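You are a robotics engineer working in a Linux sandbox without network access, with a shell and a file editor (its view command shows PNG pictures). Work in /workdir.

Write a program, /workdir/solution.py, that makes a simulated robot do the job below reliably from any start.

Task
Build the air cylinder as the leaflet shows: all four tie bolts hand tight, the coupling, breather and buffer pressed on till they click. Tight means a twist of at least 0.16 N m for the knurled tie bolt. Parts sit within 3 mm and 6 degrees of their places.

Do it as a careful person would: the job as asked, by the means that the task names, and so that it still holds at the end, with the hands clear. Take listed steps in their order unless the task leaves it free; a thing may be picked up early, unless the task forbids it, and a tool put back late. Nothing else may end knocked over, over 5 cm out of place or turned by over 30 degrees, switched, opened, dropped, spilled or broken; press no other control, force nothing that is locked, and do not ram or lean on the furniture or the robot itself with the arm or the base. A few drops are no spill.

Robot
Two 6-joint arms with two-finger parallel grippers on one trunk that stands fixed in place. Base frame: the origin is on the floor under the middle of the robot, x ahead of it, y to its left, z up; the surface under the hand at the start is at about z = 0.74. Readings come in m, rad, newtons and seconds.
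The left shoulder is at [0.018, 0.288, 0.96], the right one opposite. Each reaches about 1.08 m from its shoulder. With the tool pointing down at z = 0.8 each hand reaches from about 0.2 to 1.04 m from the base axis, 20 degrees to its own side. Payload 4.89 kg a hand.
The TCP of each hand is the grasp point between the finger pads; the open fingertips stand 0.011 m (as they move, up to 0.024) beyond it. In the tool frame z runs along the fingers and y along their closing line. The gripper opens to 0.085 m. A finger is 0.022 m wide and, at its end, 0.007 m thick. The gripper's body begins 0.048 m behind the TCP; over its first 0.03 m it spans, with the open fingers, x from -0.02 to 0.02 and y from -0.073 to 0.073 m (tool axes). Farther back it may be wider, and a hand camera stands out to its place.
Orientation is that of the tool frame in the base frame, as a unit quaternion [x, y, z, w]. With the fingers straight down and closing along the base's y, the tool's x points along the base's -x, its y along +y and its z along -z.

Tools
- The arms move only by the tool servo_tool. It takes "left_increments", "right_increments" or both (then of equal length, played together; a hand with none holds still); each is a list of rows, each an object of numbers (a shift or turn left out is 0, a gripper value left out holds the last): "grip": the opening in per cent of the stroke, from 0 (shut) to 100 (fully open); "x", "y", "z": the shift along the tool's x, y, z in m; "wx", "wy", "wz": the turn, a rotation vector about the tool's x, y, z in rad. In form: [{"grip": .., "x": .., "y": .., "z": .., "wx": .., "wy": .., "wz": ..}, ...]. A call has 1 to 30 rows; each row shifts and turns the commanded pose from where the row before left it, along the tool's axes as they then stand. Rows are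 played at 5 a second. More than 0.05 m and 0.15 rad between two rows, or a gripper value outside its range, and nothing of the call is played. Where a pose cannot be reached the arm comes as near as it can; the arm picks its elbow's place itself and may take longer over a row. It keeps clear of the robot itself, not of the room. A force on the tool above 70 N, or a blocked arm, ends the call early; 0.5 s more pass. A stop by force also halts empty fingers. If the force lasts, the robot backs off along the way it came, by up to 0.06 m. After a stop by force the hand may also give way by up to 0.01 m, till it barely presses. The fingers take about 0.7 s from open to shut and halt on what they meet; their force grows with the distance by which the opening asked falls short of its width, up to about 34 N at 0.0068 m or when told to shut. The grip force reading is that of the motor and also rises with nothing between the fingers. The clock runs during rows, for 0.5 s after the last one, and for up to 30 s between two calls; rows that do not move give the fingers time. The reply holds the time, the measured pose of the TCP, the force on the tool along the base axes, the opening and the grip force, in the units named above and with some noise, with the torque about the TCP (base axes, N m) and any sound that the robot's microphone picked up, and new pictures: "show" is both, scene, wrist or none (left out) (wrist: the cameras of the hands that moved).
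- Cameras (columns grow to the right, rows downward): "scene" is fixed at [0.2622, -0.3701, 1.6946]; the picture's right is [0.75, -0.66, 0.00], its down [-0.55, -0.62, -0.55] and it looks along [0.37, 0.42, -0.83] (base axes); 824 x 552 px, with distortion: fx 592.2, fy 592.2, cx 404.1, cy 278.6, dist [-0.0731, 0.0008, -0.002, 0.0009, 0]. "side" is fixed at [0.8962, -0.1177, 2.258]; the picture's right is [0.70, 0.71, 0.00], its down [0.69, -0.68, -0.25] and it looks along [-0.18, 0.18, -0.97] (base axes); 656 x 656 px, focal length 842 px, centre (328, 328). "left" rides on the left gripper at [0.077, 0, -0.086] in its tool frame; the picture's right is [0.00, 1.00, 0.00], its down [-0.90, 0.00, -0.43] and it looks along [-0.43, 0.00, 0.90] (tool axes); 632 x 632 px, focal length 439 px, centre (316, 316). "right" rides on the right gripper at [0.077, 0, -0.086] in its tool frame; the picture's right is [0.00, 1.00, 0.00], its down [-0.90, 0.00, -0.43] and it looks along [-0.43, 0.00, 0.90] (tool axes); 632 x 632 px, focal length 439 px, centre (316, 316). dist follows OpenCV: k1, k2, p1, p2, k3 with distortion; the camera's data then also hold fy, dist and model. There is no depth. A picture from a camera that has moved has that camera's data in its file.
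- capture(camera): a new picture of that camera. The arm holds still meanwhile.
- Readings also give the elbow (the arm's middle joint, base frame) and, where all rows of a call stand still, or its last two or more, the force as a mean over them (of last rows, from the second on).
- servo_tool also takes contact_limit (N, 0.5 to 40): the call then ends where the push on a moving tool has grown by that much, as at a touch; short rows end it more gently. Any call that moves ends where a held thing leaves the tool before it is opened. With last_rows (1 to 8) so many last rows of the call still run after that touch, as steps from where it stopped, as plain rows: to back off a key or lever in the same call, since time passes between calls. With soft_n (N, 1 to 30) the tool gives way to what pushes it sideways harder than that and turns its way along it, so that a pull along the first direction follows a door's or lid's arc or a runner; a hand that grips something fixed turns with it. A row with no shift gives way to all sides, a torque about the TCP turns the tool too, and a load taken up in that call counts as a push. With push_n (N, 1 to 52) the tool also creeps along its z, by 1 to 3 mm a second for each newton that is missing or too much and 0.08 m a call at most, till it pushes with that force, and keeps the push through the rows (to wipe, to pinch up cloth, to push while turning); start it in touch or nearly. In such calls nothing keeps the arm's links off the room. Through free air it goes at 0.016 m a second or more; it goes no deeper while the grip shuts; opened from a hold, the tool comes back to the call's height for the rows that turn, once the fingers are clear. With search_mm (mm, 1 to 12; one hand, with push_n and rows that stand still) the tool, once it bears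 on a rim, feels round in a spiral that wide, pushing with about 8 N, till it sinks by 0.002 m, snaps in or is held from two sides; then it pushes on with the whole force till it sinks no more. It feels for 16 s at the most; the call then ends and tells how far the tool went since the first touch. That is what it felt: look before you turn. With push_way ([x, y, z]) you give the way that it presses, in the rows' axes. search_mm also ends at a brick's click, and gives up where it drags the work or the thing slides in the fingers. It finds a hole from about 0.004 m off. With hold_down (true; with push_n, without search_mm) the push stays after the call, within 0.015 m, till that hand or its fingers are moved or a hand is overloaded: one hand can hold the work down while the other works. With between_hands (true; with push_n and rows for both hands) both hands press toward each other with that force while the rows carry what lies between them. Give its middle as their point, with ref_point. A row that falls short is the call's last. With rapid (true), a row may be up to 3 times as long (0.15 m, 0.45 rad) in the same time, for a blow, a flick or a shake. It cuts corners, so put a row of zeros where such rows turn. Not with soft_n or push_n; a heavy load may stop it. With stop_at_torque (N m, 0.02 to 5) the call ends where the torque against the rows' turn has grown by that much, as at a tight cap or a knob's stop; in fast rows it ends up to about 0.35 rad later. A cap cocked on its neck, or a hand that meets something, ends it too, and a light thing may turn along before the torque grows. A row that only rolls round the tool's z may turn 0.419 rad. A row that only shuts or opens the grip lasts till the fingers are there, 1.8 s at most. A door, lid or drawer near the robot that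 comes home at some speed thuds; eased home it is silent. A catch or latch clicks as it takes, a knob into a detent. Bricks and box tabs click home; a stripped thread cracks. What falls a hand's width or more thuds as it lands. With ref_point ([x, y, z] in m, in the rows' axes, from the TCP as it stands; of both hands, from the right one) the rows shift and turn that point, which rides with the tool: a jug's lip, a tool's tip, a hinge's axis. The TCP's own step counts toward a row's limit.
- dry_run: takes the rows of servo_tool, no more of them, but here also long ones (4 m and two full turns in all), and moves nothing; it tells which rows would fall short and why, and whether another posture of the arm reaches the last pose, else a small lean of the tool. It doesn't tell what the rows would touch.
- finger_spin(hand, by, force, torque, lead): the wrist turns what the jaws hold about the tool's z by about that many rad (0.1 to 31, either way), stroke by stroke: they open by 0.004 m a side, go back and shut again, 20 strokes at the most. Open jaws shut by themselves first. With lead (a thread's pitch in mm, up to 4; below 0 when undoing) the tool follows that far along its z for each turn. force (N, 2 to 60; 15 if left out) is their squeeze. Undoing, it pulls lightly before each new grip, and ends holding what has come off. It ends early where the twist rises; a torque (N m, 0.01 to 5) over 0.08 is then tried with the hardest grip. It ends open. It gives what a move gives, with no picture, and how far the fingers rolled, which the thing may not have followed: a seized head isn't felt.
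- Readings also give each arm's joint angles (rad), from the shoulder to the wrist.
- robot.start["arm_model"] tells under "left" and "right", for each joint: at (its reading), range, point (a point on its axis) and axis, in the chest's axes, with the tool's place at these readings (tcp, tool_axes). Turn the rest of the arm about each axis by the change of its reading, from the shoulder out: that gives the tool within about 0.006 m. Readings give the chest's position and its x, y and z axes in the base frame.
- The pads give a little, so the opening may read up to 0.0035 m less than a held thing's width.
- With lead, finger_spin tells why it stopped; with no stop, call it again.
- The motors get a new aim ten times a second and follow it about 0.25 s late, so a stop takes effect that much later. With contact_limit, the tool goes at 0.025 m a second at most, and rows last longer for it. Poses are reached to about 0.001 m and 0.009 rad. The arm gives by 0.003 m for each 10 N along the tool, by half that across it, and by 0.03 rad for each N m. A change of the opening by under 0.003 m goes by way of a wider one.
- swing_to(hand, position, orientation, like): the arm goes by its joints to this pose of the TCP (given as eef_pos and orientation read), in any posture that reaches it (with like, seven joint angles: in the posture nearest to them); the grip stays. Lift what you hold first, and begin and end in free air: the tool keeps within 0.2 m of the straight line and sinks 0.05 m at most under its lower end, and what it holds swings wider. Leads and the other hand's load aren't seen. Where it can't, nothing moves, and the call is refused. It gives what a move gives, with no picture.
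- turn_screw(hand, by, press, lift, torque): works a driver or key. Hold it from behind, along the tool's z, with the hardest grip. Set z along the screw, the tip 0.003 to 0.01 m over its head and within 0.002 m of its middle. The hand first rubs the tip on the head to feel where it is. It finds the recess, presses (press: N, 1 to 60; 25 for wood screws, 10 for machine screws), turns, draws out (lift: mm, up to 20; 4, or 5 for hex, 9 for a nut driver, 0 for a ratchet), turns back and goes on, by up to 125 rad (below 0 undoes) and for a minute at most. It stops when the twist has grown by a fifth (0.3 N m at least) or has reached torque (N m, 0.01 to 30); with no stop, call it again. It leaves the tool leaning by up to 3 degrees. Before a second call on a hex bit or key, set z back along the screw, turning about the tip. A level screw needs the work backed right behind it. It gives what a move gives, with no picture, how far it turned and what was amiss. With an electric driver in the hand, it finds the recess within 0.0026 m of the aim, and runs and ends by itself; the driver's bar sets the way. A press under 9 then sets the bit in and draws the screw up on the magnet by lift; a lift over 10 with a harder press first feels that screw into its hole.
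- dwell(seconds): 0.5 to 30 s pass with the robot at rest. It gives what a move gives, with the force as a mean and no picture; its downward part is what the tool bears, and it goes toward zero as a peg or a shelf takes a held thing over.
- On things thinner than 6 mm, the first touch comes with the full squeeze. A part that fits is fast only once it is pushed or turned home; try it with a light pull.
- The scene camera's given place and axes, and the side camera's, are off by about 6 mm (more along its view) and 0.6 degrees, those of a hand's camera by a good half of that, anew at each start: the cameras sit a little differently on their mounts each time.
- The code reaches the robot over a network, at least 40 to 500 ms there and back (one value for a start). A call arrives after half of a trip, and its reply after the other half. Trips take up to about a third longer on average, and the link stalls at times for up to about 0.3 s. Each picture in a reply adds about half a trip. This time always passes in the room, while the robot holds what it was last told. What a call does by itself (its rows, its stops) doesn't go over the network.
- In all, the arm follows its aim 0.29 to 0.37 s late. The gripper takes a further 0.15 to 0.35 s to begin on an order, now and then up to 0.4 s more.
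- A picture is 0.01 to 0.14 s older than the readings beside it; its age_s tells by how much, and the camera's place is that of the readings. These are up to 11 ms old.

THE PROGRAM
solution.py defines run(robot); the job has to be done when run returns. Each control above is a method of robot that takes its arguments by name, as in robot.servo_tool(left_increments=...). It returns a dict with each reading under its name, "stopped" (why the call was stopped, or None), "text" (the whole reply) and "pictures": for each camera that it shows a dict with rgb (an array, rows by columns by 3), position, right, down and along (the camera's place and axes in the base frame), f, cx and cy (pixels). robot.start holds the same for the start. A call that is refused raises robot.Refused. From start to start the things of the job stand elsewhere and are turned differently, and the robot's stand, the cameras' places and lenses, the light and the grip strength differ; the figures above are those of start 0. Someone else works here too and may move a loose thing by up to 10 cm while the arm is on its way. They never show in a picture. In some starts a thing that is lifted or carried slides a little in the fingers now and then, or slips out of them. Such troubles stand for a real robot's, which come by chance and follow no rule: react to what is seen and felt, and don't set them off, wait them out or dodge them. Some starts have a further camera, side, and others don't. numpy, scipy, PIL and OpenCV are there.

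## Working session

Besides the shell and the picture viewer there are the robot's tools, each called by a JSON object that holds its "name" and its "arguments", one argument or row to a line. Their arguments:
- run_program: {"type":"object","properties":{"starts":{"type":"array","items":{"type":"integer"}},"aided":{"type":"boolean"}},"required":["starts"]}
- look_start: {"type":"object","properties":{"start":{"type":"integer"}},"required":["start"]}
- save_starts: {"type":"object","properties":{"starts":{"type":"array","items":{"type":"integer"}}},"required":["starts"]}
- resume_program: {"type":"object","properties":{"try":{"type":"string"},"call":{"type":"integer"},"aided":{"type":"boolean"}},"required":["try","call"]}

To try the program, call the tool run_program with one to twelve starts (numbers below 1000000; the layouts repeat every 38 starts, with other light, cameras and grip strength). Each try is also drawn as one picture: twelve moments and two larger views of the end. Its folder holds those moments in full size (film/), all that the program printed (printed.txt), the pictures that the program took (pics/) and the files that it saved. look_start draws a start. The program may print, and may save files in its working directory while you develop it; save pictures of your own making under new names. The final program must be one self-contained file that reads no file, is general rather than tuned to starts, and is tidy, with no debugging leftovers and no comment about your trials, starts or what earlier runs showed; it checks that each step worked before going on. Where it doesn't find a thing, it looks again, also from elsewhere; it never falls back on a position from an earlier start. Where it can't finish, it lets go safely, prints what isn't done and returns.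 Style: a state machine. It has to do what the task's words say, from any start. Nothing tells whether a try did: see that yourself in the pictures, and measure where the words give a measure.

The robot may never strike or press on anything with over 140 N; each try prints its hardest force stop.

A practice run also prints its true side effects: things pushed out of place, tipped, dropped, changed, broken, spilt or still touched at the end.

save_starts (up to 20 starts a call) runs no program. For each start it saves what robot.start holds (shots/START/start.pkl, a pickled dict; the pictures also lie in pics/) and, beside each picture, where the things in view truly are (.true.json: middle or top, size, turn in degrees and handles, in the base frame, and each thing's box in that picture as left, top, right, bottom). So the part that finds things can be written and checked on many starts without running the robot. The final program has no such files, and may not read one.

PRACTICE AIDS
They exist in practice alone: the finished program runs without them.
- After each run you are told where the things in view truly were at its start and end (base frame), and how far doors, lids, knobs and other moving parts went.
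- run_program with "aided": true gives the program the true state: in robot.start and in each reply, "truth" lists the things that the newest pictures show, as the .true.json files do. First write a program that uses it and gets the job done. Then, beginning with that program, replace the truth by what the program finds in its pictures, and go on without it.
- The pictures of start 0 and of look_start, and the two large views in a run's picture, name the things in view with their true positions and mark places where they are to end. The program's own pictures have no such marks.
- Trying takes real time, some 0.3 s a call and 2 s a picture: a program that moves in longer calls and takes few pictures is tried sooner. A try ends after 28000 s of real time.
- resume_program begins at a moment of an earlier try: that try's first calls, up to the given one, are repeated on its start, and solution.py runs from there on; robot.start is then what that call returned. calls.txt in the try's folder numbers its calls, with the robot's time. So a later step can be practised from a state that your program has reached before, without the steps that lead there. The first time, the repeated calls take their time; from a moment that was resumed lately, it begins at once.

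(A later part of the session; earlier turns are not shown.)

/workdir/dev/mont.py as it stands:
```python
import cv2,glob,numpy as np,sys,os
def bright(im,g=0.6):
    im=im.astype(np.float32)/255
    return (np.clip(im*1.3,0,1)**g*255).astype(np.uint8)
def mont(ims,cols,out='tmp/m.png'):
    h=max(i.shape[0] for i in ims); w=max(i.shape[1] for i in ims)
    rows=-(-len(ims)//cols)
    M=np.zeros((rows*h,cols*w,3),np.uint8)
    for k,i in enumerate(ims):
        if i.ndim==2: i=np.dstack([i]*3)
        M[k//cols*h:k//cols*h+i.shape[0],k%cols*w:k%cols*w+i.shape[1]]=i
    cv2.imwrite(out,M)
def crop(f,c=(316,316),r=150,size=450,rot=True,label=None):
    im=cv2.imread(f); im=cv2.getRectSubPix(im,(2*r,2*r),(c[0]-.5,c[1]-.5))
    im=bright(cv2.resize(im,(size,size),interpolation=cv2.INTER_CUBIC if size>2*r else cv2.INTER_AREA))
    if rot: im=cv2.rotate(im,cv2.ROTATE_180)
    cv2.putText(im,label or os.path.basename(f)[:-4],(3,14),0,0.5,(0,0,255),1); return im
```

```bash
cd /workdir; cat src/d_arm.py; cat src/a_geometry.py
```

```text
# ---------------------------------------------------------------- arms

def box_distance(place, boxes, points):
    """The distance, up to 40 mm, of some boxes from the nearest point, and their height over the table."""
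    points = apply(inv(place), points)
    near = ((points > boxes.min(axis=(0, 1)) - 40) & (points < boxes.max(axis=(0, 1)) + 40)).all(axis=1)
    lowest = (boxes * place[2, :3]).min(axis=1).sum(axis=1).min() + place[2, 3]
    gaps = np.maximum(boxes[:, 0] - points[near, None], points[near, None] - boxes[:, 1]).max(axis=2)
    return gaps.min(initial=40), lowest - TABLE


class Arm:
    """One arm: its readings, its commanded pose and its moves."""

    UPPER, FORE, SIDESTEP, WRIST, HAND = 425.0, 392.0, 134.0, 100.0, 242.0
    JOINT = 70.0
    MM_PER_DEGREE = 5.3
    EASING = (0.5, 0.5, 1, 1, 2, 4, 10)

    def __init__(self, robot, side):
        self.robot, self.side = robot, side
        self.sign = 1 if side == 'left' else -1
        start = robot.start
        joint = np.array(start['arm_model'][side]['point'][0]) @ np.array(start['chest axes'])
        self.shoulder = 1000 * (joint + start['chest position'])
        self.side_room = abs(self.shoulder[1]) + 50
        self.rest = np.array([410.0, self.sign * 330, 1090, 0, 0, 0])
        self.aim = np.zeros(6)
        self.clicked = False
        self.read(start)
        self.aim = self.pose.copy()
        self.nominal_mount = inv(self.frame) @ camera_frame(start['pictures'][side])
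        self.mount = self.nominal_mount.copy()
        self.held = None
        self.in_hand = np.eye(4)

    def read(self, reply):
        turn = Rotation.from_quat(reply[f'{self.side}_orientation']).as_matrix()
        self.frame = frame(1000 * np.array(reply[f'{self.side}_eef_pos']), turn)
        self.pose = tool_pose(self.frame, self.aim[3])
        self.gap = 1000 * reply[f'{self.side}_finger_gap']
        self.force = np.array(reply.get(f'{self.side}_mean force', reply[f'{self.side}_wrist_force']))
        self.twist = -reply[f'{self.side}_wrist_torque'][2]
        self.clicked |= any(sound in str(reply.get('heard')) for sound in ('snap', 'click'))

    def posture(self, poses):
        """For each pose, the wrist's three joints from the hand back, the shoulder's pan and the hand's roll."""
        frames = tool_frame(poses)
        along, ahead = frames[..., :3, 2], -frames[..., :3, 0]
        wrist = frames[..., :3, 3] - self.HAND * along
        radius = np.maximum(norm((wrist - self.shoulder)[..., :2], axis=-1), self.SIDESTEP)
        pan = np.radians(bearing(wrist - self.shoulder)) + self.sign * np.arcsin(self.SIDESTEP / radius)
        across = np.stack([-np.sin(pan), np.cos(pan), 0 * pan], axis=-1)
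        link = np.cross(along, across)
        link /= norm(link, axis=-1, keepdims=True)
        roll = np.arctan2((np.cross(ahead, link) * along).sum(axis=-1), (ahead * link).sum(axis=-1))
        bend = wrist - self.WRIST * link
        return (wrist, bend, bend + self.sign * self.SIDESTEP * across), np.degrees(pan), np.degrees(roll)

    def reaches(self, poses, spare=3.0):
        """Tells for each pose whether the arm gets there, clear of the other's rest and of what is beside the table."""
        joints, pan, roll = self.posture(poses)
        wrist, _, forearm_end = joints
        return ((norm(forearm_end - self.shoulder, axis=-1) < self.UPPER + self.FORE - 2 - spare)
                & (norm((wrist - self.shoulder)[..., :2], axis=-1) > 330) & (np.abs(poses[..., 4]) < 70)
                & (np.abs(roll) < 170 - spare) & (np.abs(poses[..., 3] - pan - roll) < 90)
                & (norm(np.array(joints)[..., :2] - self.rest[:2] * (1, -1), axis=-1).min(axis=0) > 190 + 5 * spare)
                & (self.sign * forearm_end[..., 1] < self.side_room - spare))

    def clearance(self, pose, gap, obstacles, loaded=False):
        """How far the hand, the wrist and, if loaded, the held thing stay from some points and from the table."""
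        tool = tool_frame(pose)
        rooms = [box_distance(tool, hand_boxes(gap), obstacles)]
        if loaded:
            corners = Thing(self.held.kind, np.eye(4)).corners
            rooms.append(box_distance(tool @ self.in_hand, np.array([[corners.min(0), corners.max(0)]]), obstacles))
        for joint in self.posture(pose)[0]:
            high = obstacles[obstacles[:, 2] > joint[2] - 100]
            rooms.append((norm(high - joint, axis=1).min(initial=200) - self.JOINT, joint[2] - self.JOINT - TABLE))
        return np.min(rooms, axis=0)

    def body(self, poses):
        """For each pose, points all over the hand, the wrist and the held thing."""
        points = [lattice(low, high, 20) for low, high in hand_boxes(self.gap)]
        if self.held:
            points.append(Thing(self.held.kind, self.in_hand).skin)
        frames = tool_frame(poses)
        hand = np.vstack(points) @ frames[:, :3, :3].transpose(0, 2, 1) + frames[:, None, :3, 3]
        ball = lattice((-1, -1, -1), (1, 1, -0.1), 0.6)
        ball *= self.JOINT / norm(ball, axis=1, keepdims=True)
        return np.hstack([hand, *(joint[:, None] + ball for joint in self.posture(poses)[0])])

    def servo(self, rows, **options):
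        reply = self.robot.servo_tool(**{f'{self.side}_increments': rows}, **options)
        self.read(reply)
        return reply

    @classmethod
    def lengths(cls, poses):
        """The length of each leg of a path, with turning counted as a way."""
        legs = np.diff(poses, axis=0)
        return np.maximum(norm(legs[:, :3], axis=1), cls.MM_PER_DEGREE * norm(legs[:, 3:], axis=1)) + 1e-6

    @classmethod
    def between(cls, waypoints, step, ease=False):
        """Poses along a path, at most a step apart and closer together at the end if eased."""
        marks = np.r_[0, cls.lengths(waypoints).cumsum()]
        ending = marks[-1] - np.cumsum([0] + [short for short in cls.EASING if ease and short < step])
        stations = [np.linspace(a, b, int(np.ceil((b - a) / step - 0.01)), endpoint=False)
                    for a, b in zip(marks, marks[1:])]
        stations = np.unique(np.concatenate([[0], *stations, ending.clip(0)]))
        return np.column_stack([np.interp(stations, marks, values) for values in np.transpose(waypoints)])

    def play(self, poses, **options):
        """Goes through poses that begin with the commanded one. False if the move ended early."""
        frames = tool_frame(poses)
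        moves = inv(frames[:-1]) @ frames[1:]
        values = np.hstack([moves[:, :3, 3] / 1000, Rotation.from_matrix(moves[:, :3, :3]).as_rotvec()])
        rows = [dict(zip(('x', 'y', 'z', 'wx', 'wy', 'wz'), row)) for row in values.round(7).tolist()]
        for chunk in np.array_split(np.arange(len(rows)), -(-len(rows) // 30)):
            reply = self.servo([rows[i] for i in chunk], **options)
            self.aim = poses[chunk[-1] + 1].copy()
            if reply['stopped'] or 'out of reach' in reply['text'] or norm((self.pose - self.aim)[:3]) > 15:
                passed = np.arange(chunk[0], chunk[-1] + 2)
                miss = norm((frames[passed] - self.frame) * (100, 100, 100, 1), axis=(1, 2))
                self.pose = tool_pose(self.frame, poses[passed[miss.argmin()], 3])
                self.aim = self.pose.copy()
                return False
            self.pose = tool_pose(self.frame, self.aim[3])
        return True

    def move(self, *waypoints, step=40.0, ease=True, **options):
        """Goes along straight lines. The commanded pose is kept in step with the measured one."""
        poses = self.between([self.aim, *map(np.array, waypoints)], step, ease)
        arrived = self.play(poses, **options)
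        if ease and len(poses) > 10 and norm(self.force) < 3.5:
            self.aim += 0.5 * (self.pose - self.aim)
        return arrived

    def settle(self, pose):
        """Goes to a nearby pose and trims what error is left."""
        self.move(pose, step=10)
        for _ in range(3):
            if norm((self.pose - pose)[:2]) < 0.35:
                break
            self.aim += 0.7 * (self.pose - self.aim)
            self.move(pose, step=1, ease=False)

    def grip(self, gap):
        self.servo([{'grip': float(np.clip(100 * gap / STROKE, 0, 100))}, {}, {}])

    def take(self, part, height):
        """Notes a part as held at a height over its foot: the pads centre it and square it to the closing line."""
        local, flat = inv(self.frame) @ part.frame, np.array([1, 0, 1])
        axis = local[:3, 2]
        turn = aligning(axis, axis * (flat if abs(axis[1]) < 0.7 else 1 - flat)) @ local[:3, :3]
        self.held, self.in_hand = part, frame(apply(local, (0, 0, height)) * flat, turn) @ frame((0, 0, -height))
        self.clicked = False

    def check_hold(self):
        """Keeps a held thing's place up to date, and raises if it is no longer between the fingers."""
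        part = self.held
        if part:
            part.frame = self.frame @ self.in_hand
            if self.gap < 3:
                self.held = None
                raise Slip(f'the {part.kind} slipped out of the fingers')

    def pose_for(self, place, like):
        """The pose, like a given one, that holds the part at a place. Only the head's turn about its axis matters."""
        turn = (tool_frame(like) @ self.in_hand)[:3, :3]
        turn = place[:3, :3] if self.held.kind == 'head' else aligning(turn[:, 2], place[:3, 2]) @ turn
        return tool_pose(frame(place[:3, 3], turn) @ inv(self.in_hand), like[3])

    def lower(self, pose, force=5):
        """Goes down to a pose until something resists. Tells by how much the hand stayed above it."""
        self.move(pose, step=3.5, ease=False, contact_limit=force)
        self.check_hold()
        return self.pose[2] - pose[2]

    def rise(self, height, step=8.0):
        self.move(raised(self.aim, max(height, 0)), step=step, ease=False)
        self.check_hold()

    def push_to_click(self):
        """Presses straight down, harder each time, till a click has been heard."""
        for force in (8, 13, 18, 24):
            if not self.clicked:
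                self.servo([{}] * 8, push_n=force, push_way=(-self.frame[2, :3]).tolist())
                self.aim = self.pose.copy()


"""Builds the air cylinder with two arms and their hand cameras.

Lengths are in mm and angles in degrees. A frame is a 4 x 4 matrix. A hand's pose is
(x, y, z, azimuth, tilt, roll): with all angles zero the fingers point down and the camera
is on the robot's side; tilt turns about the closing line and takes the camera under the hand.
"""
import functools
import itertools
from collections import Counter
from dataclasses import dataclass, replace

import cv2
import numpy as np
from numpy.linalg import inv, norm
from scipy.ndimage import maximum_filter1d
from scipy.optimize import least_squares
from scipy.spatial import ConvexHull, cKDTree
from scipy.spatial.transform import Rotation

TABLE = 740.0
UP = np.array([0.0, 0.0, 1.0])
FINGERS_DOWN = np.diag([-1.0, 1.0, -1.0])
STROKE = 85.0


class Trouble(Exception):
    """A step did not work out."""


class Slip(Trouble):
    """A part left the fingers."""


# ---------------------------------------------------------------- frames

def frame(at=(0, 0, 0), turn=(0, 0, 0)):
    """A frame from a place and either a rotation vector or a rotation matrix."""
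    result = np.eye(4)
    result[:3, :3] = turn if np.ndim(turn) == 2 else Rotation.from_rotvec(turn, degrees=True).as_matrix()
    result[:3, 3] = at
    return result


def apply(transform, points):
    return np.asarray(points, float) @ transform[:3, :3].T + transform[:3, 3]


def wrap(angle):
    return (angle + 180.0) % 360.0 - 180.0


def bearing(vector):
    return np.degrees(np.arctan2(vector[..., 1], vector[..., 0]))


def lean(transform):
    """The angle between a frame's z axis and the vertical."""
    return np.degrees(np.arccos(np.clip(transform[2, 2], -1, 1)))


def lying(transform):
    return 35 < lean(transform) < 145


def inverted(transform):
    return lean(transform) >= 145


def aligning(vector, onto):
    """The smallest rotation matrix that turns one direction onto another."""
    return Rotation.align_vectors([onto], [vector])[0].as_matrix()


def tool_frame(poses):
    """The frame of a hand's pose, or the frames of an array of poses."""
    poses = np.asarray(poses, float)
    turns = Rotation.from_euler('ZYX', poses.reshape(-1, 6)[:, 3:] * (1, -1, 1), degrees=True)
    frames = np.zeros((*poses.shape[:-1], 4, 4))
    frames[..., :3, :3] = (turns.as_matrix() @ FINGERS_DOWN).reshape(*poses.shape[:-1], 3, 3)
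    frames[..., :3, 3] = poses[..., :3]
    frames[..., 3, 3] = 1
    return frames


def tool_pose(transform, near_azimuth):
    """The hand's pose for a frame, with the azimuth nearest to the given one."""
    azimuth, pitch, roll = Rotation.from_matrix(transform[:3, :3] @ FINGERS_DOWN).as_euler('ZYX', degrees=True)
    return np.array([*transform[:3, 3], near_azimuth + wrap(azimuth - near_azimuth), -pitch, roll])


def lattice(low, high, spacing):
    """Points that fill a box, less than a spacing apart."""
    lines = [np.linspace(a, b, int((b - a) / spacing) + 2) for a, b in zip(low, high)]
    return np.array(np.meshgrid(*lines)).reshape(len(lines), -1).T


def raised(pose, height):
    return pose + np.array([0, 0, height, 0, 0, 0])
```

```bash
cd /workdir; cat lq; W=170 ./lg 023_start16 | tail -50
```

```text
#!/bin/bash
W=${W:-125} /workdir/lg $1 | awk '/^[A-Z_]+ /&&!/^DROP/{s=$1} !(s=="INSPECT"&&/^ fit/)' | grep -v '^RECOVER\|^SURVEY\|^TAKE\|cand breather 0.[34]. \[[^]]*740\|^APPROACH\|^GRASP\|^CARRY\|^RELEASE' | awk '{k=$0; sub(/fit[0-9]*/,"",k)} k!=p{print} {p=k}' | sed "s/!! TROUBLE [A-Za-z]*('the/!!/"
RECOVER bolt #407 t=999
 #409 l {} [829.5 -76.6 887.3 84.5 -0.7 -1.2] F [-0.8 0.1 -0.5] T0.02 gap 5.5 left hand out of reach, approached as far as the arm can: row 6 (row 6: joint 3 at its end (
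SET_DOWN bolt #409 t=1002
 fit130 bolt 0.37 at [827.7 -103.8 784.8] d [0.7 3.9 -6.7] lean 67.3 ERR [4.4 5.5 -1.9] tilt 57
 fit131 bolt 0.32 at [827.4 -107.6 790.9] d [0.4 0.1 -0.6] lean 72.7 ERR [4.3 3.4 -1.3] tilt 57
 #416 l cl3 [829.5 -53.9 787.1 84.5 -0.7 -0.1] F [-0.5 1.1 -0.3] T-0.03 gap 5.5 r13 CONTACT
INSPECT bolt #419 t=1020
 cand bolt 0.41 [819 -122 750.] L84 ERR [1.2 0.3 7 ] tilt 81; 0.17 [817 -131 744.] L86 ERR [-0.4 -8.6 -1.5] tilt 81; 0.10 [748 74 768.] L86 ERR [-39 85.8 23.8] tilt 81;
 untangle 0.41>0.41 [819 -122 750.] L84 ERR [1.2 0.3 7 ] tilt 81
APPROACH bolt #426 t=1043
 plan left 0 78 110 RELAY [927.8 131.1 742.8] 86
GRASP bolt #428 t=1058
 fit134 bolt 0.55 at [824.3 -122.6 749.6] d [5 -0.7 -0.2] lean 84.4 ERR [3.6 -0 6.9] tilt 81
 #431 l cl5 [833.4 -68.4 773.5 80.9 -0.1 -0.1] F [0.2 0 -0.2] T-0.03 gap 13.3
 fit135 bolt 0.21 at [824.7 -122.6 749.1] d [0.4 -0 -0.5] lean 84.1 ERR [4 -0 6.6] tilt 81
 #435 l {} [833.5 -68.5 773.7 80.8 -0.1 -0.1] F [0.2 0.1 0 ] T0.03 gap 5.6
 #437 l cl4 [835.7 -82.6 790.5 80.9 0 -0.2] F [0.5 2.3 -0.2] T-0.02 gap 5.6 left hand out of reach, approached as far as the arm can: row 6 (row 6: joint 3 at its end (1 
SET_DOWN bolt #437 t=1073
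 #438 l {} [834.8 -83.4 812.4 80.8 -0.1 -0.7] F [0.1 1.2 -0.7] T-0.01 gap 5.6 left hand out of reach, approached as far as the arm can: row 2 (row 2: joint 3 at its end (
!! TROUBLE Trouble('the left arm was stopped on its way')
RECOVER bolt #438 t=1076
SET_DOWN bolt #440 t=1080
 #441 l {} [831.6 -82 847 80.9 -0.3 -0.9] F [0.2 -0.2 -0.3] T-0.00 gap 5.6 left hand out of reach, approached as far as the arm can: row 1 (row 1: joint 3 at its end (1 i
!! TROUBLE Trouble('the left arm was stopped on its way')
RECOVER bolt #441 t=1081
SET_DOWN bolt #443 t=1085
 #444 l {} [829.7 -81.1 871.4 80.9 -0.6 -1.2] F [0.3 0.2 -0.5] T-0.01 gap 5.6 left hand out of reach, approached as far as the arm can: row 1 (row 1: joint 3 at its end (
!! TROUBLE Trouble('the left arm was stopped on its way')
RECOVER bolt #444 t=1086
 #446 l {} [827.5 -79.7 892.9 80.9 -0.7 -1.5] F [-0.4 0.1 -0.9] T0.02 gap 5.6 left hand out of reach, approached as far as the arm can: row 7 (row 7: joint 3 at its end (
SET_DOWN bolt #446 t=1090
 fit136 bolt 0.36 at [826.3 -118.6 786.5] d [1 3.4 -13.8] lean 74.6 ERR [4.2 2.5 3.4] tilt 71
 fit137 bolt 0.27 at [825.8 -122.1 799.5] d [0.5 -0.1 -0.8] lean 83.8 ERR [4.1 0.4 6.4] tilt 71
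 #451 l cl3 [833.7 -66.3 778.3 80.6 -9.9 0.1] F [-0.1 -0.2 -1.5] T0.01 gap 5.6
INSPECT bolt #454 t=1109
 cand bolt 0.42 [824 -125 753.] L86 ERR [4.1 0.2 8.4] tilt 81; 0.17 [829 -124 740.] L85 ERR [8.9 1.8 -3 ] tilt 81; 0.16 [821 -128 765.] L84 ERR [-0 -1.9 22.5] tilt 81; 0.
 untangle 0.42>0.42 [824 -125 753.] L86 ERR [4.1 0.2 8.4] tilt 81
APPROACH bolt #461 t=1132
 plan left -15 -125 -70 RELAY [927.8 131.1 742.8] 86
GRASP bolt #464 t=1154
 fit140 bolt 0.55 at [823.7 -124.7 750 ] d [-0.5 0.6 -2.6] lean 84.4 ERR [3.8 0.7 7.2] tilt 81
 #467 l cl5 [836.6 -42.8 776.8 -124.9 -15.1 0.2] F [-0.3 0.3 0.7] T0.01 gap 24.2
 fit141 bolt 0.56 at [823.9 -124.7 749.6] d [0.2 0.1 -0.4] lean 84.1 ERR [4.2 0.7 7.2] tilt 81
 #471 l {} [836.6 -42.8 777.1 -125.5 -15 0.2] F [0.1 -0.1 0 ] T-0.00 gap 6.1
SET_DOWN bolt #472 t=1168
 fit142 bolt 0.58 at [927.4 130.7 786 ] d [-0.2 -0.7 -2.5] lean 81.7 ERR [-4.1 0.6 6.2] tilt 80
 fit143 bolt 0.58 at [927.4 130.7 786.7] d [-0.1 -0.8 -1.8] lean 82.0 ERR [-4.1 0.5 6.5] tilt 80
 #479 l cl3 [899.9 209.5 768.9 -70 -10.6 -0 ] F [0 0.8 0.2] T0.03 gap 6.1 r14 CONTACT
WITHDRAW bolt #482 t=1193
REPORT bolt #483 t=1197
```

```bash
cd /workdir; W=170 ./lg 023_start10 | tail -22; W=170 ./lg 023_start3 | grep -B6 -A3 "stopped on" | head -50
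```

```text
 #639 l cl3 [865.7 295 768.3 39.6 -26 0 ] F [0.4 -0.2 0.4] T-0.02 gap 21.2
INSPECT bolt #642 t=1719
 cand bolt 0.45 [769 214 742.] L86 ERR [2.3 3 3.8] tilt 86;
 untangle 0.45>0.45 [769 214 742.] L86 ERR [2.3 3 3.8] tilt 86
APPROACH bolt #649 t=1741
 plan left 60 40 60 
GRASP bolt #651 t=1750
 fit193 bolt 0.50 at [769 214.1 741.6] d [0 0 -0.6] lean 85.6 ERR [2.3 2.9 3.5] tilt 86
 #654 l cl5 [865.3 294.6 768.3 40.2 -25.8 -0.1] F [0.6 0.2 0.1] T0.01 gap 31.7
 fit194 bolt 0.47 at [768.8 214.4 741.5] d [-0.2 0.3 -0.1] lean 85.6 ERR [2.1 3.3 3.4] tilt 86
 #661 l {} [864.8 294.7 768.4 40 -25.7 -0.1] F [0.2 -0 -0.4] T-0.01 gap 21.7
CARRY bolt #662 t=1767
INSERT bolt #664 t=1777
 #665 r {} [610.1 -67.2 1013.6 -11.6 23.8 -0 ] F [0.1 -0.4 0.4] T-0.00 gap 85.1 right hand out of reach, approached as far as the arm can: row 10 (row 10: the arm would m
!! TROUBLE Trouble('the right arm was stopped on its way')
RECOVER bolt #665 t=1780
SET_DOWN bolt #667 t=1784
 fit195 bolt 0.61 at [767.1 213.9 790.5] d [-2.2 -1.6 -0.3] lean 85.4 ERR [2.3 2.8 3.6] tilt 85
 fit196 bolt 0.47 at [768.1 214.7 792.5] d [-1.2 -0.9 1.7] lean 86.0 ERR [3.4 3.6 5 ] tilt 85
 #675 l cl3 [866.3 296.8 769.5 39.9 -25.5 0.1] F [-0.2 -0.1 0.5] T-0.01 gap 21.7
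WITHDRAW bolt #678 t=1810
REPORT bolt #679 t=1814
 #500 l cl5 [852.1 -27.4 771.1 91.9 -0.1 -0.1] F [-0.1 0.3 -1.1] T0.03 gap 13.4
 fit162 bolt 0.19 at [854.6 -81.6 743.3] d [0.4 0.4 -0.3] lean 80.6 ERR [-1.4 -0.9 5.7] tilt 82
 #507 l {} [852.5 -28.5 770.8 91.9 0.1 0.4] F [-0.3 -0.1 0 ] T-0.05 gap 5.5
 #509 l cl4 [850 -57.8 791.6 91.8 0.2 -0 ] F [-0.1 -0.5 -0.4] T-0.02 gap 5.5 left hand out of reach, approached as far as the arm can: row 10 (row 10: joint 3 at its end 
SET_DOWN bolt #509 t=1262
 #510 l {} [848.8 -56.4 822.5 91.8 -0.1 -0.2] F [0.1 -0.3 -1.1] T-0.00 gap 5.5 left hand out of reach, approached as far as the arm can: row 2 (row 2: joint 3 at its end 
!! TROUBLE Trouble('the left arm was stopped on its way')
RECOVER bolt #510 t=1266
SET_DOWN bolt #512 t=1269
 #513 l {} [851.7 -42.2 856.3 91.8 -0.2 -0.4] F [-0.3 -0.6 -0.4] T0.01 gap 5.5 left hand out of reach, approached as far as the arm can: row 4 (row 4: joint 3 at its end 
!! TROUBLE Trouble('the left arm was stopped on its way')
RECOVER bolt #513 t=1271
 #515 l {} [848.9 -41.5 879.3 91.8 -0.4 -0.6] F [-0.5 -0.3 -1.7] T0.02 gap 5.5 left hand out of reach, approached as far as the arm can: row 7 (row 7: joint 3 at its end 
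SET_DOWN bolt #515 t=1275
 #516 l {} [849.1 -34.5 897.2 91.8 -0.4 -0.6] F [0.2 -0.6 -1.3] T-0.03 gap 5.5 left hand out of reach, approached as far as the arm can: row 7 (row 7: joint 3 at its end 
!! TROUBLE Trouble('the left arm was stopped on its way')
RECOVER bolt #516 t=1277
 #518 l {} [846.8 -32.8 917 91.8 -0.7 -0.9] F [-0.1 -0.4 0.1] T-0.01 gap 5.5 left hand out of reach, approached as far as the arm can: row 7 (row 7: joint 3 at its end (1
SET_DOWN bolt #518 t=1281
```

```bash
cd /workdir; W=420 ./lg 023_start16 | grep "out of reach" | head -3;  W=420 ./lg 023_start10 | grep "out of reach" | head -3; W=130 ./lq 023_start10 | sed -n '/DROP.*bolt/,$p' | head -70
```

```text
 #400 l cl4 [837.1 -80.4 797.1 84.5 0.1 -0.4] F [0.8 2.6 0 ] T-0.01 gap 5.5 left hand out of reach, approached as far as the arm can: row 9 (row 9: joint 3 at its end (1 is at the should
 #401 l {} [835.8 -80.3 820.1 84.5 -0.2 -0.6] F [0 1.2 -1 ] T-0.01 gap 5.5 left hand out of reach, approached as far as the arm can: row 2 (row 2: joint 3 at its end (1 is at the should
 #404 l {} [834 -79.1 844.4 84.5 -0.4 -0.7] F [-0.6 0.3 -0.9] T-0.01 gap 5.5 left hand out of reach, approached as far as the arm can: row 1 (row 1: joint 3 at its end (1 is at the should
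 #393 r {} [945 -100 946 30.4 10.2 -0.2] F [0.6 -0.6 -0.2] T-0.01 gap 8.0 right hand out of reach, approached as far as the arm can: row 7 (row 7: joint 3 at its end (1 is at the shoul
 #625 r {} [606.6 -70.9 1017.3 -11.6 23.4 -0.4] F [-0.2 -0.5 0 ] T-0.03 gap 85.1 right hand out of reach, approached as far as the arm can: row 10 (row 10: the arm would meet the other arm; s
 #629 r {} [605.6 -73.1 1014.7 -11.4 22.7 -0.2] F [0.3 -0.2 -0.5] T-0.02 gap 85.1 right hand out of reach, approached as far as the arm can: row 10 (row 10: the arm would meet the other arm; s
DROP bolt [948 -100.1 756 ]
 #390 r {} [946.8 -100 925.4 30.4 10 -0.1] F [0.2 -0.1 -0.1] T0.01 gap 0.0
!! bolt slipped out of the fingers')
AFTER_SLIP bolt #390 t=947
 #393 r {} [945 -100 946 30.4 10.2 -0.2] F [0.6 -0.6 -0.2] T-0.01 gap 8.0 right hand out of reach, approached as far as the arm ca
 cand bolt 0.42 [954 -132 741.] L85 ERR [-6.4 0.2 3.6] tilt 86;
INSPECT bolt #420 t=1024
 cand bolt 0.48 [960 -131 743.] L86 ERR [-3.4 0.9 4.2] tilt 86;
 untangle 0.48>0.48 [960 -131 743.] L86 ERR [-3.4 0.9 4.2] tilt 86
 plan left 30 -52 0 RELAY [981.2 -59.3 742.8] 86
 fit143 bolt 0.46 at [959.9 -131.3 742.1] d [-0 -0.1 -0.6] lean 85.8 ERR [-3.5 0.7 3.8] tilt 86
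 #432 l cl5 [940.1 -68.3 768.1 -52 30 -0.2] F [0.3 0.6 -0.6] T-0.01 gap 24.2
 fit144 bolt 0.62 at [957.5 -132 744.7] d [-2.4 -0.8 2.6] lean 86.9 ERR [-4.6 0.3 4.3] tilt 86
 #436 l {} [938.7 -68.6 770.2 -53.2 30 -0.1] F [0.1 0 1.9] T-0.02 gap 5.7
SET_DOWN bolt #437 t=1089
 fit145 bolt 0.57 at [981.5 -58 794.2] d [-0.1 1.3 2.6] lean 88.4 ERR [0.4 -1.2 2.6] tilt 86
 fit146 bolt 0.58 at [981.5 -58 793.3] d [-0.2 1.3 1.7] lean 87.9 ERR [0.4 -1.2 2.7] tilt 86
 #441 l cl3 [915.3 -59.5 770.3 -1.2 27.9 -0.1] F [-0.7 0.3 1 ] T-0.00 gap 5.7 r14 CONTACT
INSPECT bolt #444 t=1110
 cand bolt 0.51 [981 -60 743.] L86 ERR [0.2 0 4.4] tilt 86;
 untangle 0.51>0.51 [981 -60 743.] L86 ERR [0.2 0 4.4] tilt 86
 plan left 35 -180 20 
 fit149 bolt 0.43 at [981.3 -59.8 742.6] d [-0.1 -0.1 -0.5] lean 85.8 ERR [0.2 0 4.2] tilt 86
 #458 l cl5 [850.5 -60.3 766.2 -180.6 -50.9 -0.6] F [0.1 -0.4 0.3] T0.02 gap 31.8
 fit150 bolt 0.41 at [981.3 -60 742.2] d [-0 -0.3 -0.4] lean 85.6 ERR [0.2 -0.3 4.1] tilt 86
 #462 l {} [849.8 -59.9 765.2 -180.2 -50.8 -0.1] F [0.1 0.2 0.2] T-0.01 gap 21.9
INSERT bolt #465 t=1184
 fit152 head 0.62 at [855.7 99.6 844.9] d [-0.5 0.1 0 ] lean 0.5 ERR [-0.2 -0.4 -0.1] tilt 0 yaw -0.2
 fit153 bolt 0.42 at [838.7 73.9 881 ] d [13.6 5.2 -0.9] lean 6.8 ERR [-4.4 -2.2 -0.1] tilt 6
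 fit154 bolt 0.35 at [830.5 70.5 880.6] d [5.3 1.8 -1.2] lean 2.5 ERR [-6.7 -2.1 -0.3] tilt 6
 #473 l cl5 [816.3 65.1 906.4 19.6 28.1 0.1] F [-2 -0.7 -0.6] T-0.05 gap 21.9
 fit156 bolt 0.29 at [827 69.2 770.1] d [-0.3 -0.1 -0 ] lean 0.2 ERR [0.4 0.1 0.1] tilt 1
 fit157 bolt 0.29 at [827 69.2 770.1] d [-0.3 -0.2 -0 ] lean 0.2 ERR [0.4 0.1 0.1] tilt 1
 #480 l cl5 [814.1 65.5 901.8 20 28.3 0.3] F [-0.2 -1 -1 ] T-0.00 gap 21.9
VERIFY bolt #482 t=1218
 fit159 bolt 0.39 at [825.5 69.9 764.7] d [0.5 0.1 -0.3] lean 0.3 ERR [-0 -0 -0.3] tilt 0
INSPECT bolt #485 t=1223
 plan right 25 50 0 
 fit164 bolt 0.54 at [860.4 -259.6 746 ] d [-0.6 -0.4 0 ] lean 0.0 ERR [-0.6 -1.6 0 ] tilt 1
 #493 r cl5 [858.2 -263.5 887.9 49.6 25.1 0.3] F [-0.3 0.4 -0.6] T-0.00 gap 37.9
 fit165 bolt 0.58 at [860.7 -259.3 746 ] d [0.3 0.4 0 ] lean 0.0 ERR [-0.3 -1.3 0 ] tilt 1
 #498 r {} [857.7 -263.3 888.2 50 25 -0.1] F [0.2 -0.2 0.3] T0.02 gap 22.1
DROP bolt [955.8 -5.7 831 ]
 #502 r {} [949.3 -6.8 1003.1 7.7 25.2 -0.2] F [0 0.1 -0.1] T-0.00 gap 0.0
!! bolt slipped out of the fingers')
AFTER_SLIP bolt #502 t=1268
 cand bolt 0.44 [964 43 747.] L88 ERR [3.4 -1 4.4] tilt 86; 0.08 [968 14 746.] L0 ERR [-47 9 63.] tilt 86;
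INSPECT bolt #531 t=1342
 cand bolt 0.33 [960 36 741.] L85 ERR [0.6 -7.1 3.4] tilt 86;
 untangle 0.33>0.42 [962 41 748.] L89 ERR [2.9 -2.1 4.1] tilt 86
 plan right 25 50 0 
PUSH bolt #537 t=1372
 #538 r {} [1001.8 -144.6 891.2 61.7 28.2 -0.1] F [0.1 0.1 -0.1] T-0.03 gap 0.0
 #540 r cl3 [977.8 32 783.1 60.1 34.9 -0.1] F [-0.1 0.9 0.6] T-0.01 gap 0.0
 #541 r cl5 [954.4 -6.6 782.4 60.1 34.9 -0.1] F [-0.2 -0.4 0.8] T-0.01 gap 0.0
INSPECT bolt #544 t=1418
 cand bolt 0.26 [1071 95 739.] L84 ERR [49.4 26.2 2.3] tilt 86;
 untangle 0.26>0.45 [962 40 743.] L86 ERR [2.4 -2.9 4.4] tilt 86
INSPECT bolt #551 t=1439
 cand bolt 0.26 [1072 95 739.] L84 ERR [48.4 25.9 2.2] tilt 86;
 untangle 0.26>0.44 [963 42 748.] L89 ERR [3.2 -1.9 4.1] tilt 86
 plan right 25 50 0 
PUSH bolt #557 t=1476
 #558 r {} [1001.2 -144.5 891.1 61.5 28.1 -0.1] F [0 -0.1 -0 ] T0.01 gap 0.1
 #560 r cl3 [982.9 37 766.9 44.8 34.8 0 ] F [-0.4 -0.5 0.1] T-0.00 gap 0.1
 #561 r cl5 [950.7 3.4 767.8 44.9 34.9 -0 ] F [-1.3 -0.1 0.1] T-0.01 gap 0.1
INSPECT bolt #564 t=1520
 cand bolt 0.43 [944 1 743.] L86 ERR [0.8 -3.5 4.3] tilt 86;
 untangle 0.43>0.43 [944 1 743.] L86 ERR [0.8 -3.5 4.3] tilt 86
INSPECT bolt #571 t=1540
```

```bash
cd /workdir; W=150 ./lq 023_start16 | sed -n '/DROP.*bolt/,$p' | head -22; echo; W=150 ./lq 023_start1 | sed -n '/bush slipped/,$p' | head -40;  W=150 ./lg 023_start1 | grep -B8 'bush slipped'
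```

```text
DROP bolt [830.3 -98 789.3]
 #346 r {} [830.1 -99.3 961.1 43.5 15 -0 ] F [0.1 0.1 -0.2] T-0.04 gap 0.0
!! bolt slipped out of the fingers')
AFTER_SLIP bolt #346 t=813
 cand bolt 0.35 [827 -113 762.] L83 ERR [4.4 -2 13.9] tilt 74; 0.18 [718 6 775.] L86 ERR [-50.3 48.7 23.3] tilt 74; 0.11 [819 -109 754.] L86 ERR [0.1 
INSPECT bolt #380 t=893
 cand bolt 0.37 [818 -111 763.] L83 ERR [0.1 -0.7 14 ] tilt 74; 0.13 [721 -7 774.] L85 ERR [-47.5 55.2 22.6] tilt 74; 0.11 [808 122 743.] L86 ERR [-0.
 untangle 0.37>0.47 [826 -108 743.] L73 ERR [3.9 1.5 4.6] tilt 74
 plan left 0 84 110 RELAY [927.8 131.1 742.8] 86
 fit128 bolt 0.48 at [826.1 -107.4 742.2] d [0.1 0.3 -0.4] lean 73.3 ERR [4.1 1.7 4.4] tilt 74
 #391 l cl5 [831.2 -55.8 776 84.5 -0.2 -0.1] F [0 -0.8 0.2] T0.01 gap 13.8
 fit129 bolt 0.19 at [826.6 -107.7 742.5] d [0.6 -0.4 0.4] lean 73.5 ERR [4.5 1.4 4.5] tilt 74
 #398 l {} [831.3 -54.5 776.3 84.5 -0.1 0.1] F [0.1 0.1 0 ] T-0.00 gap 5.5
 #400 l cl4 [837.1 -80.4 797.1 84.5 0.1 -0.4] F [0.8 2.6 0 ] T-0.01 gap 5.5 left hand out of reach, approached as far as the arm can: row 9 (row 9: jo
SET_DOWN bolt #400 t=986
 #401 l {} [835.8 -80.3 820.1 84.5 -0.2 -0.6] F [0 1.2 -1 ] T-0.01 gap 5.5 left hand out of reach, approached as far as the arm can: row 2 (row 2: joi
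!! left arm was stopped on its way')
SET_DOWN bolt #403 t=993
 #404 l {} [834 -79.1 844.4 84.5 -0.4 -0.7] F [-0.6 0.3 -0.9] T-0.01 gap 5.5 left hand out of reach, approached as far as the arm can: row 1 (row 1: j
!! left arm was stopped on its way')
SET_DOWN bolt #406 t=998
 #407 l {} [831.4 -77.4 868.9 84.5 -0.4 -1 ] F [-0.5 0.4 -1 ] T-0.00 gap 5.5 left hand out of reach, approached as far as the arm can: row 1 (row 1: j

!! bush slipped out of the fingers')
AFTER_SLIP bush #340 t=813
EXAMINE bush #341 t=815
 fit124 bush 0.00 at [856.2 -0.1 865.3] d [0.8 -0.1 2.3] lean 0.0 ERR [-13.8 133.9 125.9] tilt 0
 fit125 bush 0.00 at [857.5 -2.2 865 ] d [2.1 -2.2 -1 ] lean 4.5 ERR [-13.3 132.6 125.6] tilt 0
!! bush is not in its place')
 cand bush 0.78 [870 -134 740.] L0 ERR [-0.1 -0 0.5] tilt 0; 0.41 [874 -134 757.] L180 ERR [3.6 0.3 0.5] tilt 0;
INSPECT bush #387 t=930
 cand bush 0.69 [870 -134 740.] L0 ERR [-0.2 0.4 0.5] tilt 0; 0.49 [876 -142 748.] L71 ERR [0 -0.3 4.5] tilt 0;
 untangle 0.69>0.69 [870 -134 740.] L0 ERR [-0.2 0.4 0.5] tilt 0
 plan right 10 60 20 
PUSH bush #393 t=973
!! bush cannot be gripped where it is')
 cand bush 0.72 [870 -134 740.] L0 ERR [0 0.2 0.5] tilt 0; 0.47 [874 -135 757.] L180 ERR [3.8 -1.4 0.5] tilt 0;
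INSPECT bush #428 t=1080
 cand bush 0.71 [870 -134 740.] L0 ERR [-0.1 0.3 0.5] tilt 0; 0.51 [877 -142 748.] L71 ERR [0.4 -0.1 4.5] tilt 0;
 untangle 0.71>0.71 [870 -134 740.] L0 ERR [-0.1 0.3 0.5] tilt 0
 plan right 10 60 20 
PUSH bush #434 t=1113
!! bush cannot be gripped where it is')
 cand bush 0.73 [870 -134 740.] L0 ERR [-0 0.1 0.5] tilt 0; 0.48 [874 -135 757.] L180 ERR [3.8 -0.9 0.5] tilt 0;
INSPECT bush #469 t=1220
 cand bush 0.71 [870 -134 740.] L0 ERR [-0.1 0.3 0.5] tilt 0; 0.49 [877 -142 748.] L72 ERR [0.2 -0.2 4.6] tilt 0;
 untangle 0.71>0.71 [870 -134 740.] L0 ERR [-0.1 0.3 0.5] tilt 0
 plan right 10 60 20 
PUSH bush #475 t=1254
!! bush cannot be gripped where it is')
 cand bush 0.76 [870 -134 740.] L0 ERR [0 -0.1 0.5] tilt 0; 0.48 [879 -138 749.] L73 ERR [1.1 0.7 4.9] tilt 0;
INSPECT bush #510 t=1360
 cand bush 0.69 [870 -134 740.] L0 ERR [-0.2 0.3 0.5] tilt 0; 0.50 [877 -142 748.] L71 ERR [0.3 -0.3 4.6] tilt 0;
 untangle 0.69>0.69 [870 -134 740.] L0 ERR [-0.2 0.3 0.5] tilt 0
 plan right 10 60 20 
PUSH bush #516 t=1400
!! bush cannot be gripped where it is')
 cand bush 0.70 [870 -134 740.] L0 ERR [-0.1 0.2 0.5] tilt 0; 0.46 [874 -136 757.] L180 ERR [3.8 -1.7 0.5] tilt 0;
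INSPECT bush #551 t=1503
 cand bush 0.70 [870 -134 740.] L0 ERR [-0.2 0.3 0.5] tilt 0; 0.49 [876 -142 748.] L72 ERR [-0.2 -0.3 4.5] tilt 0;
 untangle 0.70>0.70 [870 -134 740.] L0 ERR [-0.2 0.3 0.5] tilt 0
 plan right 10 60 20 
PUSH bush #557 t=1536
 #329 r {} [979.2 -252 776.4 60.1 9.5 -0.1] F [-0.1 0.1 0.2] T-0.00 gap 24.7
CARRY bush #330 t=788
INSERT bush #332 t=798
 fit120 piston 0.37 at [854.1 0.1 776.8] d [0.1 0.1 0 ] lean 0.1 ERR [0.1 0.1 -0.2] tilt 0
 fit121 bush 0.57 at [853.4 1.6 909.5] d [-0.3 0.1 0.1] lean 0.8 ERR [0.6 -0.3 0 ] tilt 0
 fit122 bush 0.58 at [853.5 1.5 909.5] d [-0.2 0 0.1] lean 0.6 ERR [0.6 -0.4 -0 ] tilt 0
 #336 r {} [852.8 1.4 936.6 19.8 9.5 -0.4] F [0 -0.5 1.3] T0.02 gap 0.0 heard: thud r5 the held thing left the tool; the commanded pose is now the mea
 #340 r cl5 [853.1 0.2 917.6 19.8 9.9 -0.2] F [-0.4 0.1 0.9] T0.01 gap 0.0 r7 CONTACT
!! TROUBLE Slip('the bush slipped out of the fingers')
```

```bash
cd /workdir; cat dev/jb.py; cat dev/wrap.py | head -120; cat mk; grep -l dry_run dev/*.py | head
```

```text
import sys,pickle,json,glob,os; sys.path.insert(0,'/workdir')
import main; from main import *
np.set_printoptions(suppress=True,precision=1,linewidth=200)
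class U(pickle.Unpickler):
    def persistent_load(s,i): return getattr(main,i,None) or (SHAPES[i[1:]] if i[0]=='S' else STEPS[int(i[1:])])
def job(run,n):
    J=U(open(f'/workdir/runs/{run}/job_{n}.pkl','rb')).load()[0]; vars(J.bench).setdefault('failed_grips',[]); return J
import types
from mont import mont
cv2.setNumThreads(1)
class Rec:
    def __init__(s,run):
        s.run=run; s.R=pickle.load(open(f'/workdir/runs/{run}/rec.pkl','rb')); s.fits=s.R['fits']; s.cache={}
        fs=sorted((f for f in glob.glob(f'/workdir/runs/{run}/pics/*.png') if f.endswith(('left.png','right.png'))),key=lambda f:int(os.path.basename(f).split('_')[0]))
        s.files=dict(zip(s.R['views'],fs[-len(s.R['views']):]))
    def view(s,n):
        if n not in s.cache:
            d=s.R['views'][n]; f=s.files[n]; assert d['side'] in f; J=json.load(open(f[:-3]+'json'))
            J['rgb']=cv2.imread(f)[...,::-1]; arm=types.SimpleNamespace(side=d['side'],mount=d['mount'],nominal_mount=d['mount'],frame=d['tool'])
            v=View(J,arm,[types.SimpleNamespace(frame=a,gap=g) for a,g in d['hands']]); v.tool=d['tool']; v.truth=d['truth']; v.n=n; v.state=d['state']; s.cache[n]=v
        return s.cache[n]
    def fit(s,i):
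        f=s.fits[i]; return f,Thing(f['kind'],f['f0']),[s.view(n) for n in f['views']],[Thing(*o) for o in f['others']]
def truth(thing,views):
    c=thing.corners; c=(c.min(0)+c.max(0))/2
    T=[t for v in views[::-1] for t in v.truth if t['name'].split()[-1]==thing.kind]
    if not T: return np.full(3,np.nan),None
    t=min(T,key=lambda t:norm(np.array(t['centre'])*1000-c)); return c-np.array(t['centre'])*1000,t
def draw(v,thing,others=(),size=240,r=None,label='',dots=True):
    f=v.project(thing.corners); c=(f.min(0)+f.max(0))/2; r=r or np.ptp(f,axis=0).max()*0.6+5
    k=size/2/r; M=np.array([[k,0,size/2-k*c[0]],[0,k,size/2-k*c[1]]])
    im=(cv2.warpAffine(v.image[...,::-1],M,(size,size),flags=cv2.INTER_CUBIC).clip(0,1.3)**0.7*210).astype(np.uint8)
    e=dots and v.trace(thing,[o for o in others if o is not thing],3)
    if e:
        w=e.matches(np.zeros(len(e.points)),2)[1]/e.weights
        for p,q in zip(e.pixels,w): cv2.circle(im,tuple(((M@[*p,1])*16).astype(int).tolist()),12,(0,255,0) if q>.3 else (255,0,255),-1,cv2.LINE_AA,4)
    im=cv2.rotate(im,cv2.ROTATE_180); cv2.putText(im,label,(3,12),0,0.4,(0,0,255),1); return im
def show(ims,cols): mont(ims,cols,'/workdir/tmp/m.png')


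# ======== development harness ========
import pickle,traceback,time as _time
np.set_printoptions(suppress=True,precision=1,linewidth=220)
_LOG=open('log.txt','w',buffering=1); _S=dict(n=0,t=0,truth=[],quiet=0,state=''); _REC=dict(views={},fits=[])
LIMIT=4500
def _log(*a): print(*a,file=_LOG)
_servo=Arm.servo
def servo(self,rows,**k):
    if _time.time()-_S['t0']>LIMIT: raise SystemError('watchdog')
    _S['n']+=1; r=_servo(self,rows,**k); _S['t']=r['t']
    if k.get('show'): _S['truth']=r.get('truth') or []
    ex=[x[:110] for x in r['text'].split('\n') if not x.startswith(('left_','right_','chest','t:','picture')) and 'allow a turn' not in x and '.png' not in x]
    if ex or set(k)-{'show'} or rows[0].get('grip')==0:
        _log(f"   #{_S['n']} {self.side[0]}",{a:b for a,b in k.items() if a!='push_way'},self.pose,'F',self.force,f'T{self.twist:.2f} gap {self.gap:.1f}',*ex)
    return r
Arm.servo=servo
_vi=View.__init__
def vi(self,p,arm,arms):
    _vi(self,p,arm,arms); self.n=_S['n']; self.truth=_S['truth']
    _REC['views'][self.n]=dict(side=arm.side,tool=self.tool,mount=arm.mount,hands=[(a.frame,a.gap) for a in arms],truth=self.truth,state=_S['state'])
View.__init__=vi
def _err(thing,views):
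    c=thing.corners; c=(c.min(0)+c.max(0))/2
    T=[t for v in views[::-1] for t in v.truth if t['name'].split()[-1]==thing.kind]
    if not T: return ''
    t=min(T,key=lambda t:norm(np.array(t['centre'])*1000-c)); return f"ERR {c-np.array(t['centre'])*1000} tilt {t['tilt']}"+(f" yaw {wrap(bearing(thing.frame[:3,0])-t['yaw']-90):.1f}" if thing.kind=='head' else '')
_fit=fit
def fit(thing,views,others,spread,*a,**k):
    f0=thing.frame; s=_fit(thing,views,others,spread,*a,**k)
    if not _S['quiet']:
        _REC['fits'].append(dict(kind=thing.kind,f0=f0,f1=thing.frame,spread=spread,axes=a,score=s,views=[v.n for v in views],others=[(o.kind,o.frame) for o in others if o is not thing],state=_S['state']))
        if (thing.kind!='base' and _S['state'] not in('inspect','take_stock')) or s<(0.45 if thing.kind=='base' else 0.2) or thing.kind=='base' and norm((thing.frame-f0)[:3,3])>0.9: _log(f"   fit{len(_REC['fits'])-1} {thing.kind} {s:.2f} at {thing.foot} d {(thing.frame-f0)[:3,3]} lean {lean(thing.frame):.1f}",_err(thing,views))
    return s
def _quiet(f,show=None):
    def g(*a,**k):
        _S['quiet']+=1
        try: r=f(*a,**k)
        finally: _S['quiet']-=1
        if show: show(r,*a,**k)
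        return r
    return g
calibrate=_quiet(calibrate,lambda r,b,v,o:_log(f'   cal {r:.2f}',b.foot,_err(b,v)))
Bench.search=_quiet(Bench.search)
Bench.candidates=_quiet(Bench.candidates,lambda r,b,kind,v,*a,**k:_log('   cand',kind,*[f'{s:.2f} {t.foot.round()} L{lean(t.frame):.0f} {_err(t,v)};' for s,t in sorted(r,key=lambda e:-e[0])[:5 if kind=='bolt' else 2]]))
_ttv=turn_to_vent
def turn_to_vent(h,v):
    E=[trace_all(Thing('vent',h.frame@frame(turn=(0,0,t))),v,[],0) for t in(0,90,180,270)]
    _ttv(h,v); _log('   vent',*[f'{e.matches(np.zeros(len(e.points)),2.5)[1].mean():.2f}' if e else '-' for e in E],_err(h,v))
_STATES=[n for n,f in vars(Job).items() if callable(f) and f.__code__.co_argcount==1 and n not in('run',) and not n.startswith('_')]
def _state(name):
    f=getattr(Job,name)
    def g(self):
        _S['state']=name; kind=self.step.kind if self.step else ''
        if name!='choose': _log(f"{name.upper()} {kind} #{_S['n']} t={_S['t']:.0f}")
        if name in('choose','run_down','tighten','recover','insert','after_slip','examine','set_down','verify') and not __import__('os').path.exists(f"job_{_S['n']}.pkl"):
            rb=self.robot; V=self.views; self.views=[]; self.robot=None
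            for a in self.bench.arms: a.robot=None
            _dump(self,f"job_{_S['n']}.pkl",name); self.robot=rb; self.views=V
            for a in self.bench.arms: a.robot=rb
        try: r=f(self)
        except Exception as e: _log('!! TROUBLE',repr(e) if isinstance(e,Trouble) else traceback.format_exc()); raise
        if name=='approach' and self.plan: p=self.plan; _log('   plan',p.arm.side,p.grip.tilt,round(p.pick_azimuth),round(p.place_azimuth),'' if p.final else f'RELAY {p.goal[:3,3]} {lean(p.goal):.0f}')
        return r
    g.__name__=name; setattr(Job,name,g)
_CL={c.__name__:c for c in(Job,Bench,Arm,Thing,Step,Grip,Transfer)}
class _P(pickle.Pickler):
    def persistent_id(s,o):
        if isinstance(o,type) and o.__name__ in _CL: return o.__name__
        if isinstance(o,list): return next(('S'+k for k,v in SHAPES.items() if v is o),None)
        if isinstance(o,Step) and o in STEPS: return 'T%d'%STEPS.index(o)
class _U(pickle.Unpickler):
    def persistent_load(s,i): return _CL.get(i) or (SHAPES[i[1:]] if i[0]=='S' else STEPS[int(i[1:])])
def _dump(job,f,name):
    with open(f,'wb') as o: _P(o).dump((job,name))
for _n in _STATES: _state(_n)
def run(robot):
    try:
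        job=Job(robot); _S['t0']=_time.time()
        if RESUME:
            import io,base64
            old,name=_U(io.BytesIO(base64.b64decode(RESUME[1]))).load(); vars(job).update(vars(old)); job.robot=robot; _S['n']=RESUME[0]
            for a in job.bench.arms: a.robot=robot
            def first(): del job.survey; return getattr(job,name)
            job.survey=first
        if 'HOOK' in globals(): HOOK(job)
        job.run()
    except Exception: _log(traceback.format_exc()); raise
    finally: pickle.dump(_REC,open('rec.pkl','wb'))
Bench.untangle=_quiet(Bench.untangle,lambda r,b,s,seed,v:_log(f'   untangle {s:.2f}>{r[0]:.2f}',r[1].foot.round(),f'L{lean(r[1].frame):.0f}',_err(r[1],v)))
#!/bin/bash
# mk [run_dir call] : build the development solution.py
cd /workdir; cat src/*.py > main.py; cat main.py dev/wrap.py $HOOK > solution.py
if [ -n "$1" ]; then echo "RESUME=($2,'$(base64 -w0 runs/$1/job_$2.pkl)')" >> solution.py; else echo "RESUME=None" >> solution.py; fi
python -m py_compile solution.py; date
```

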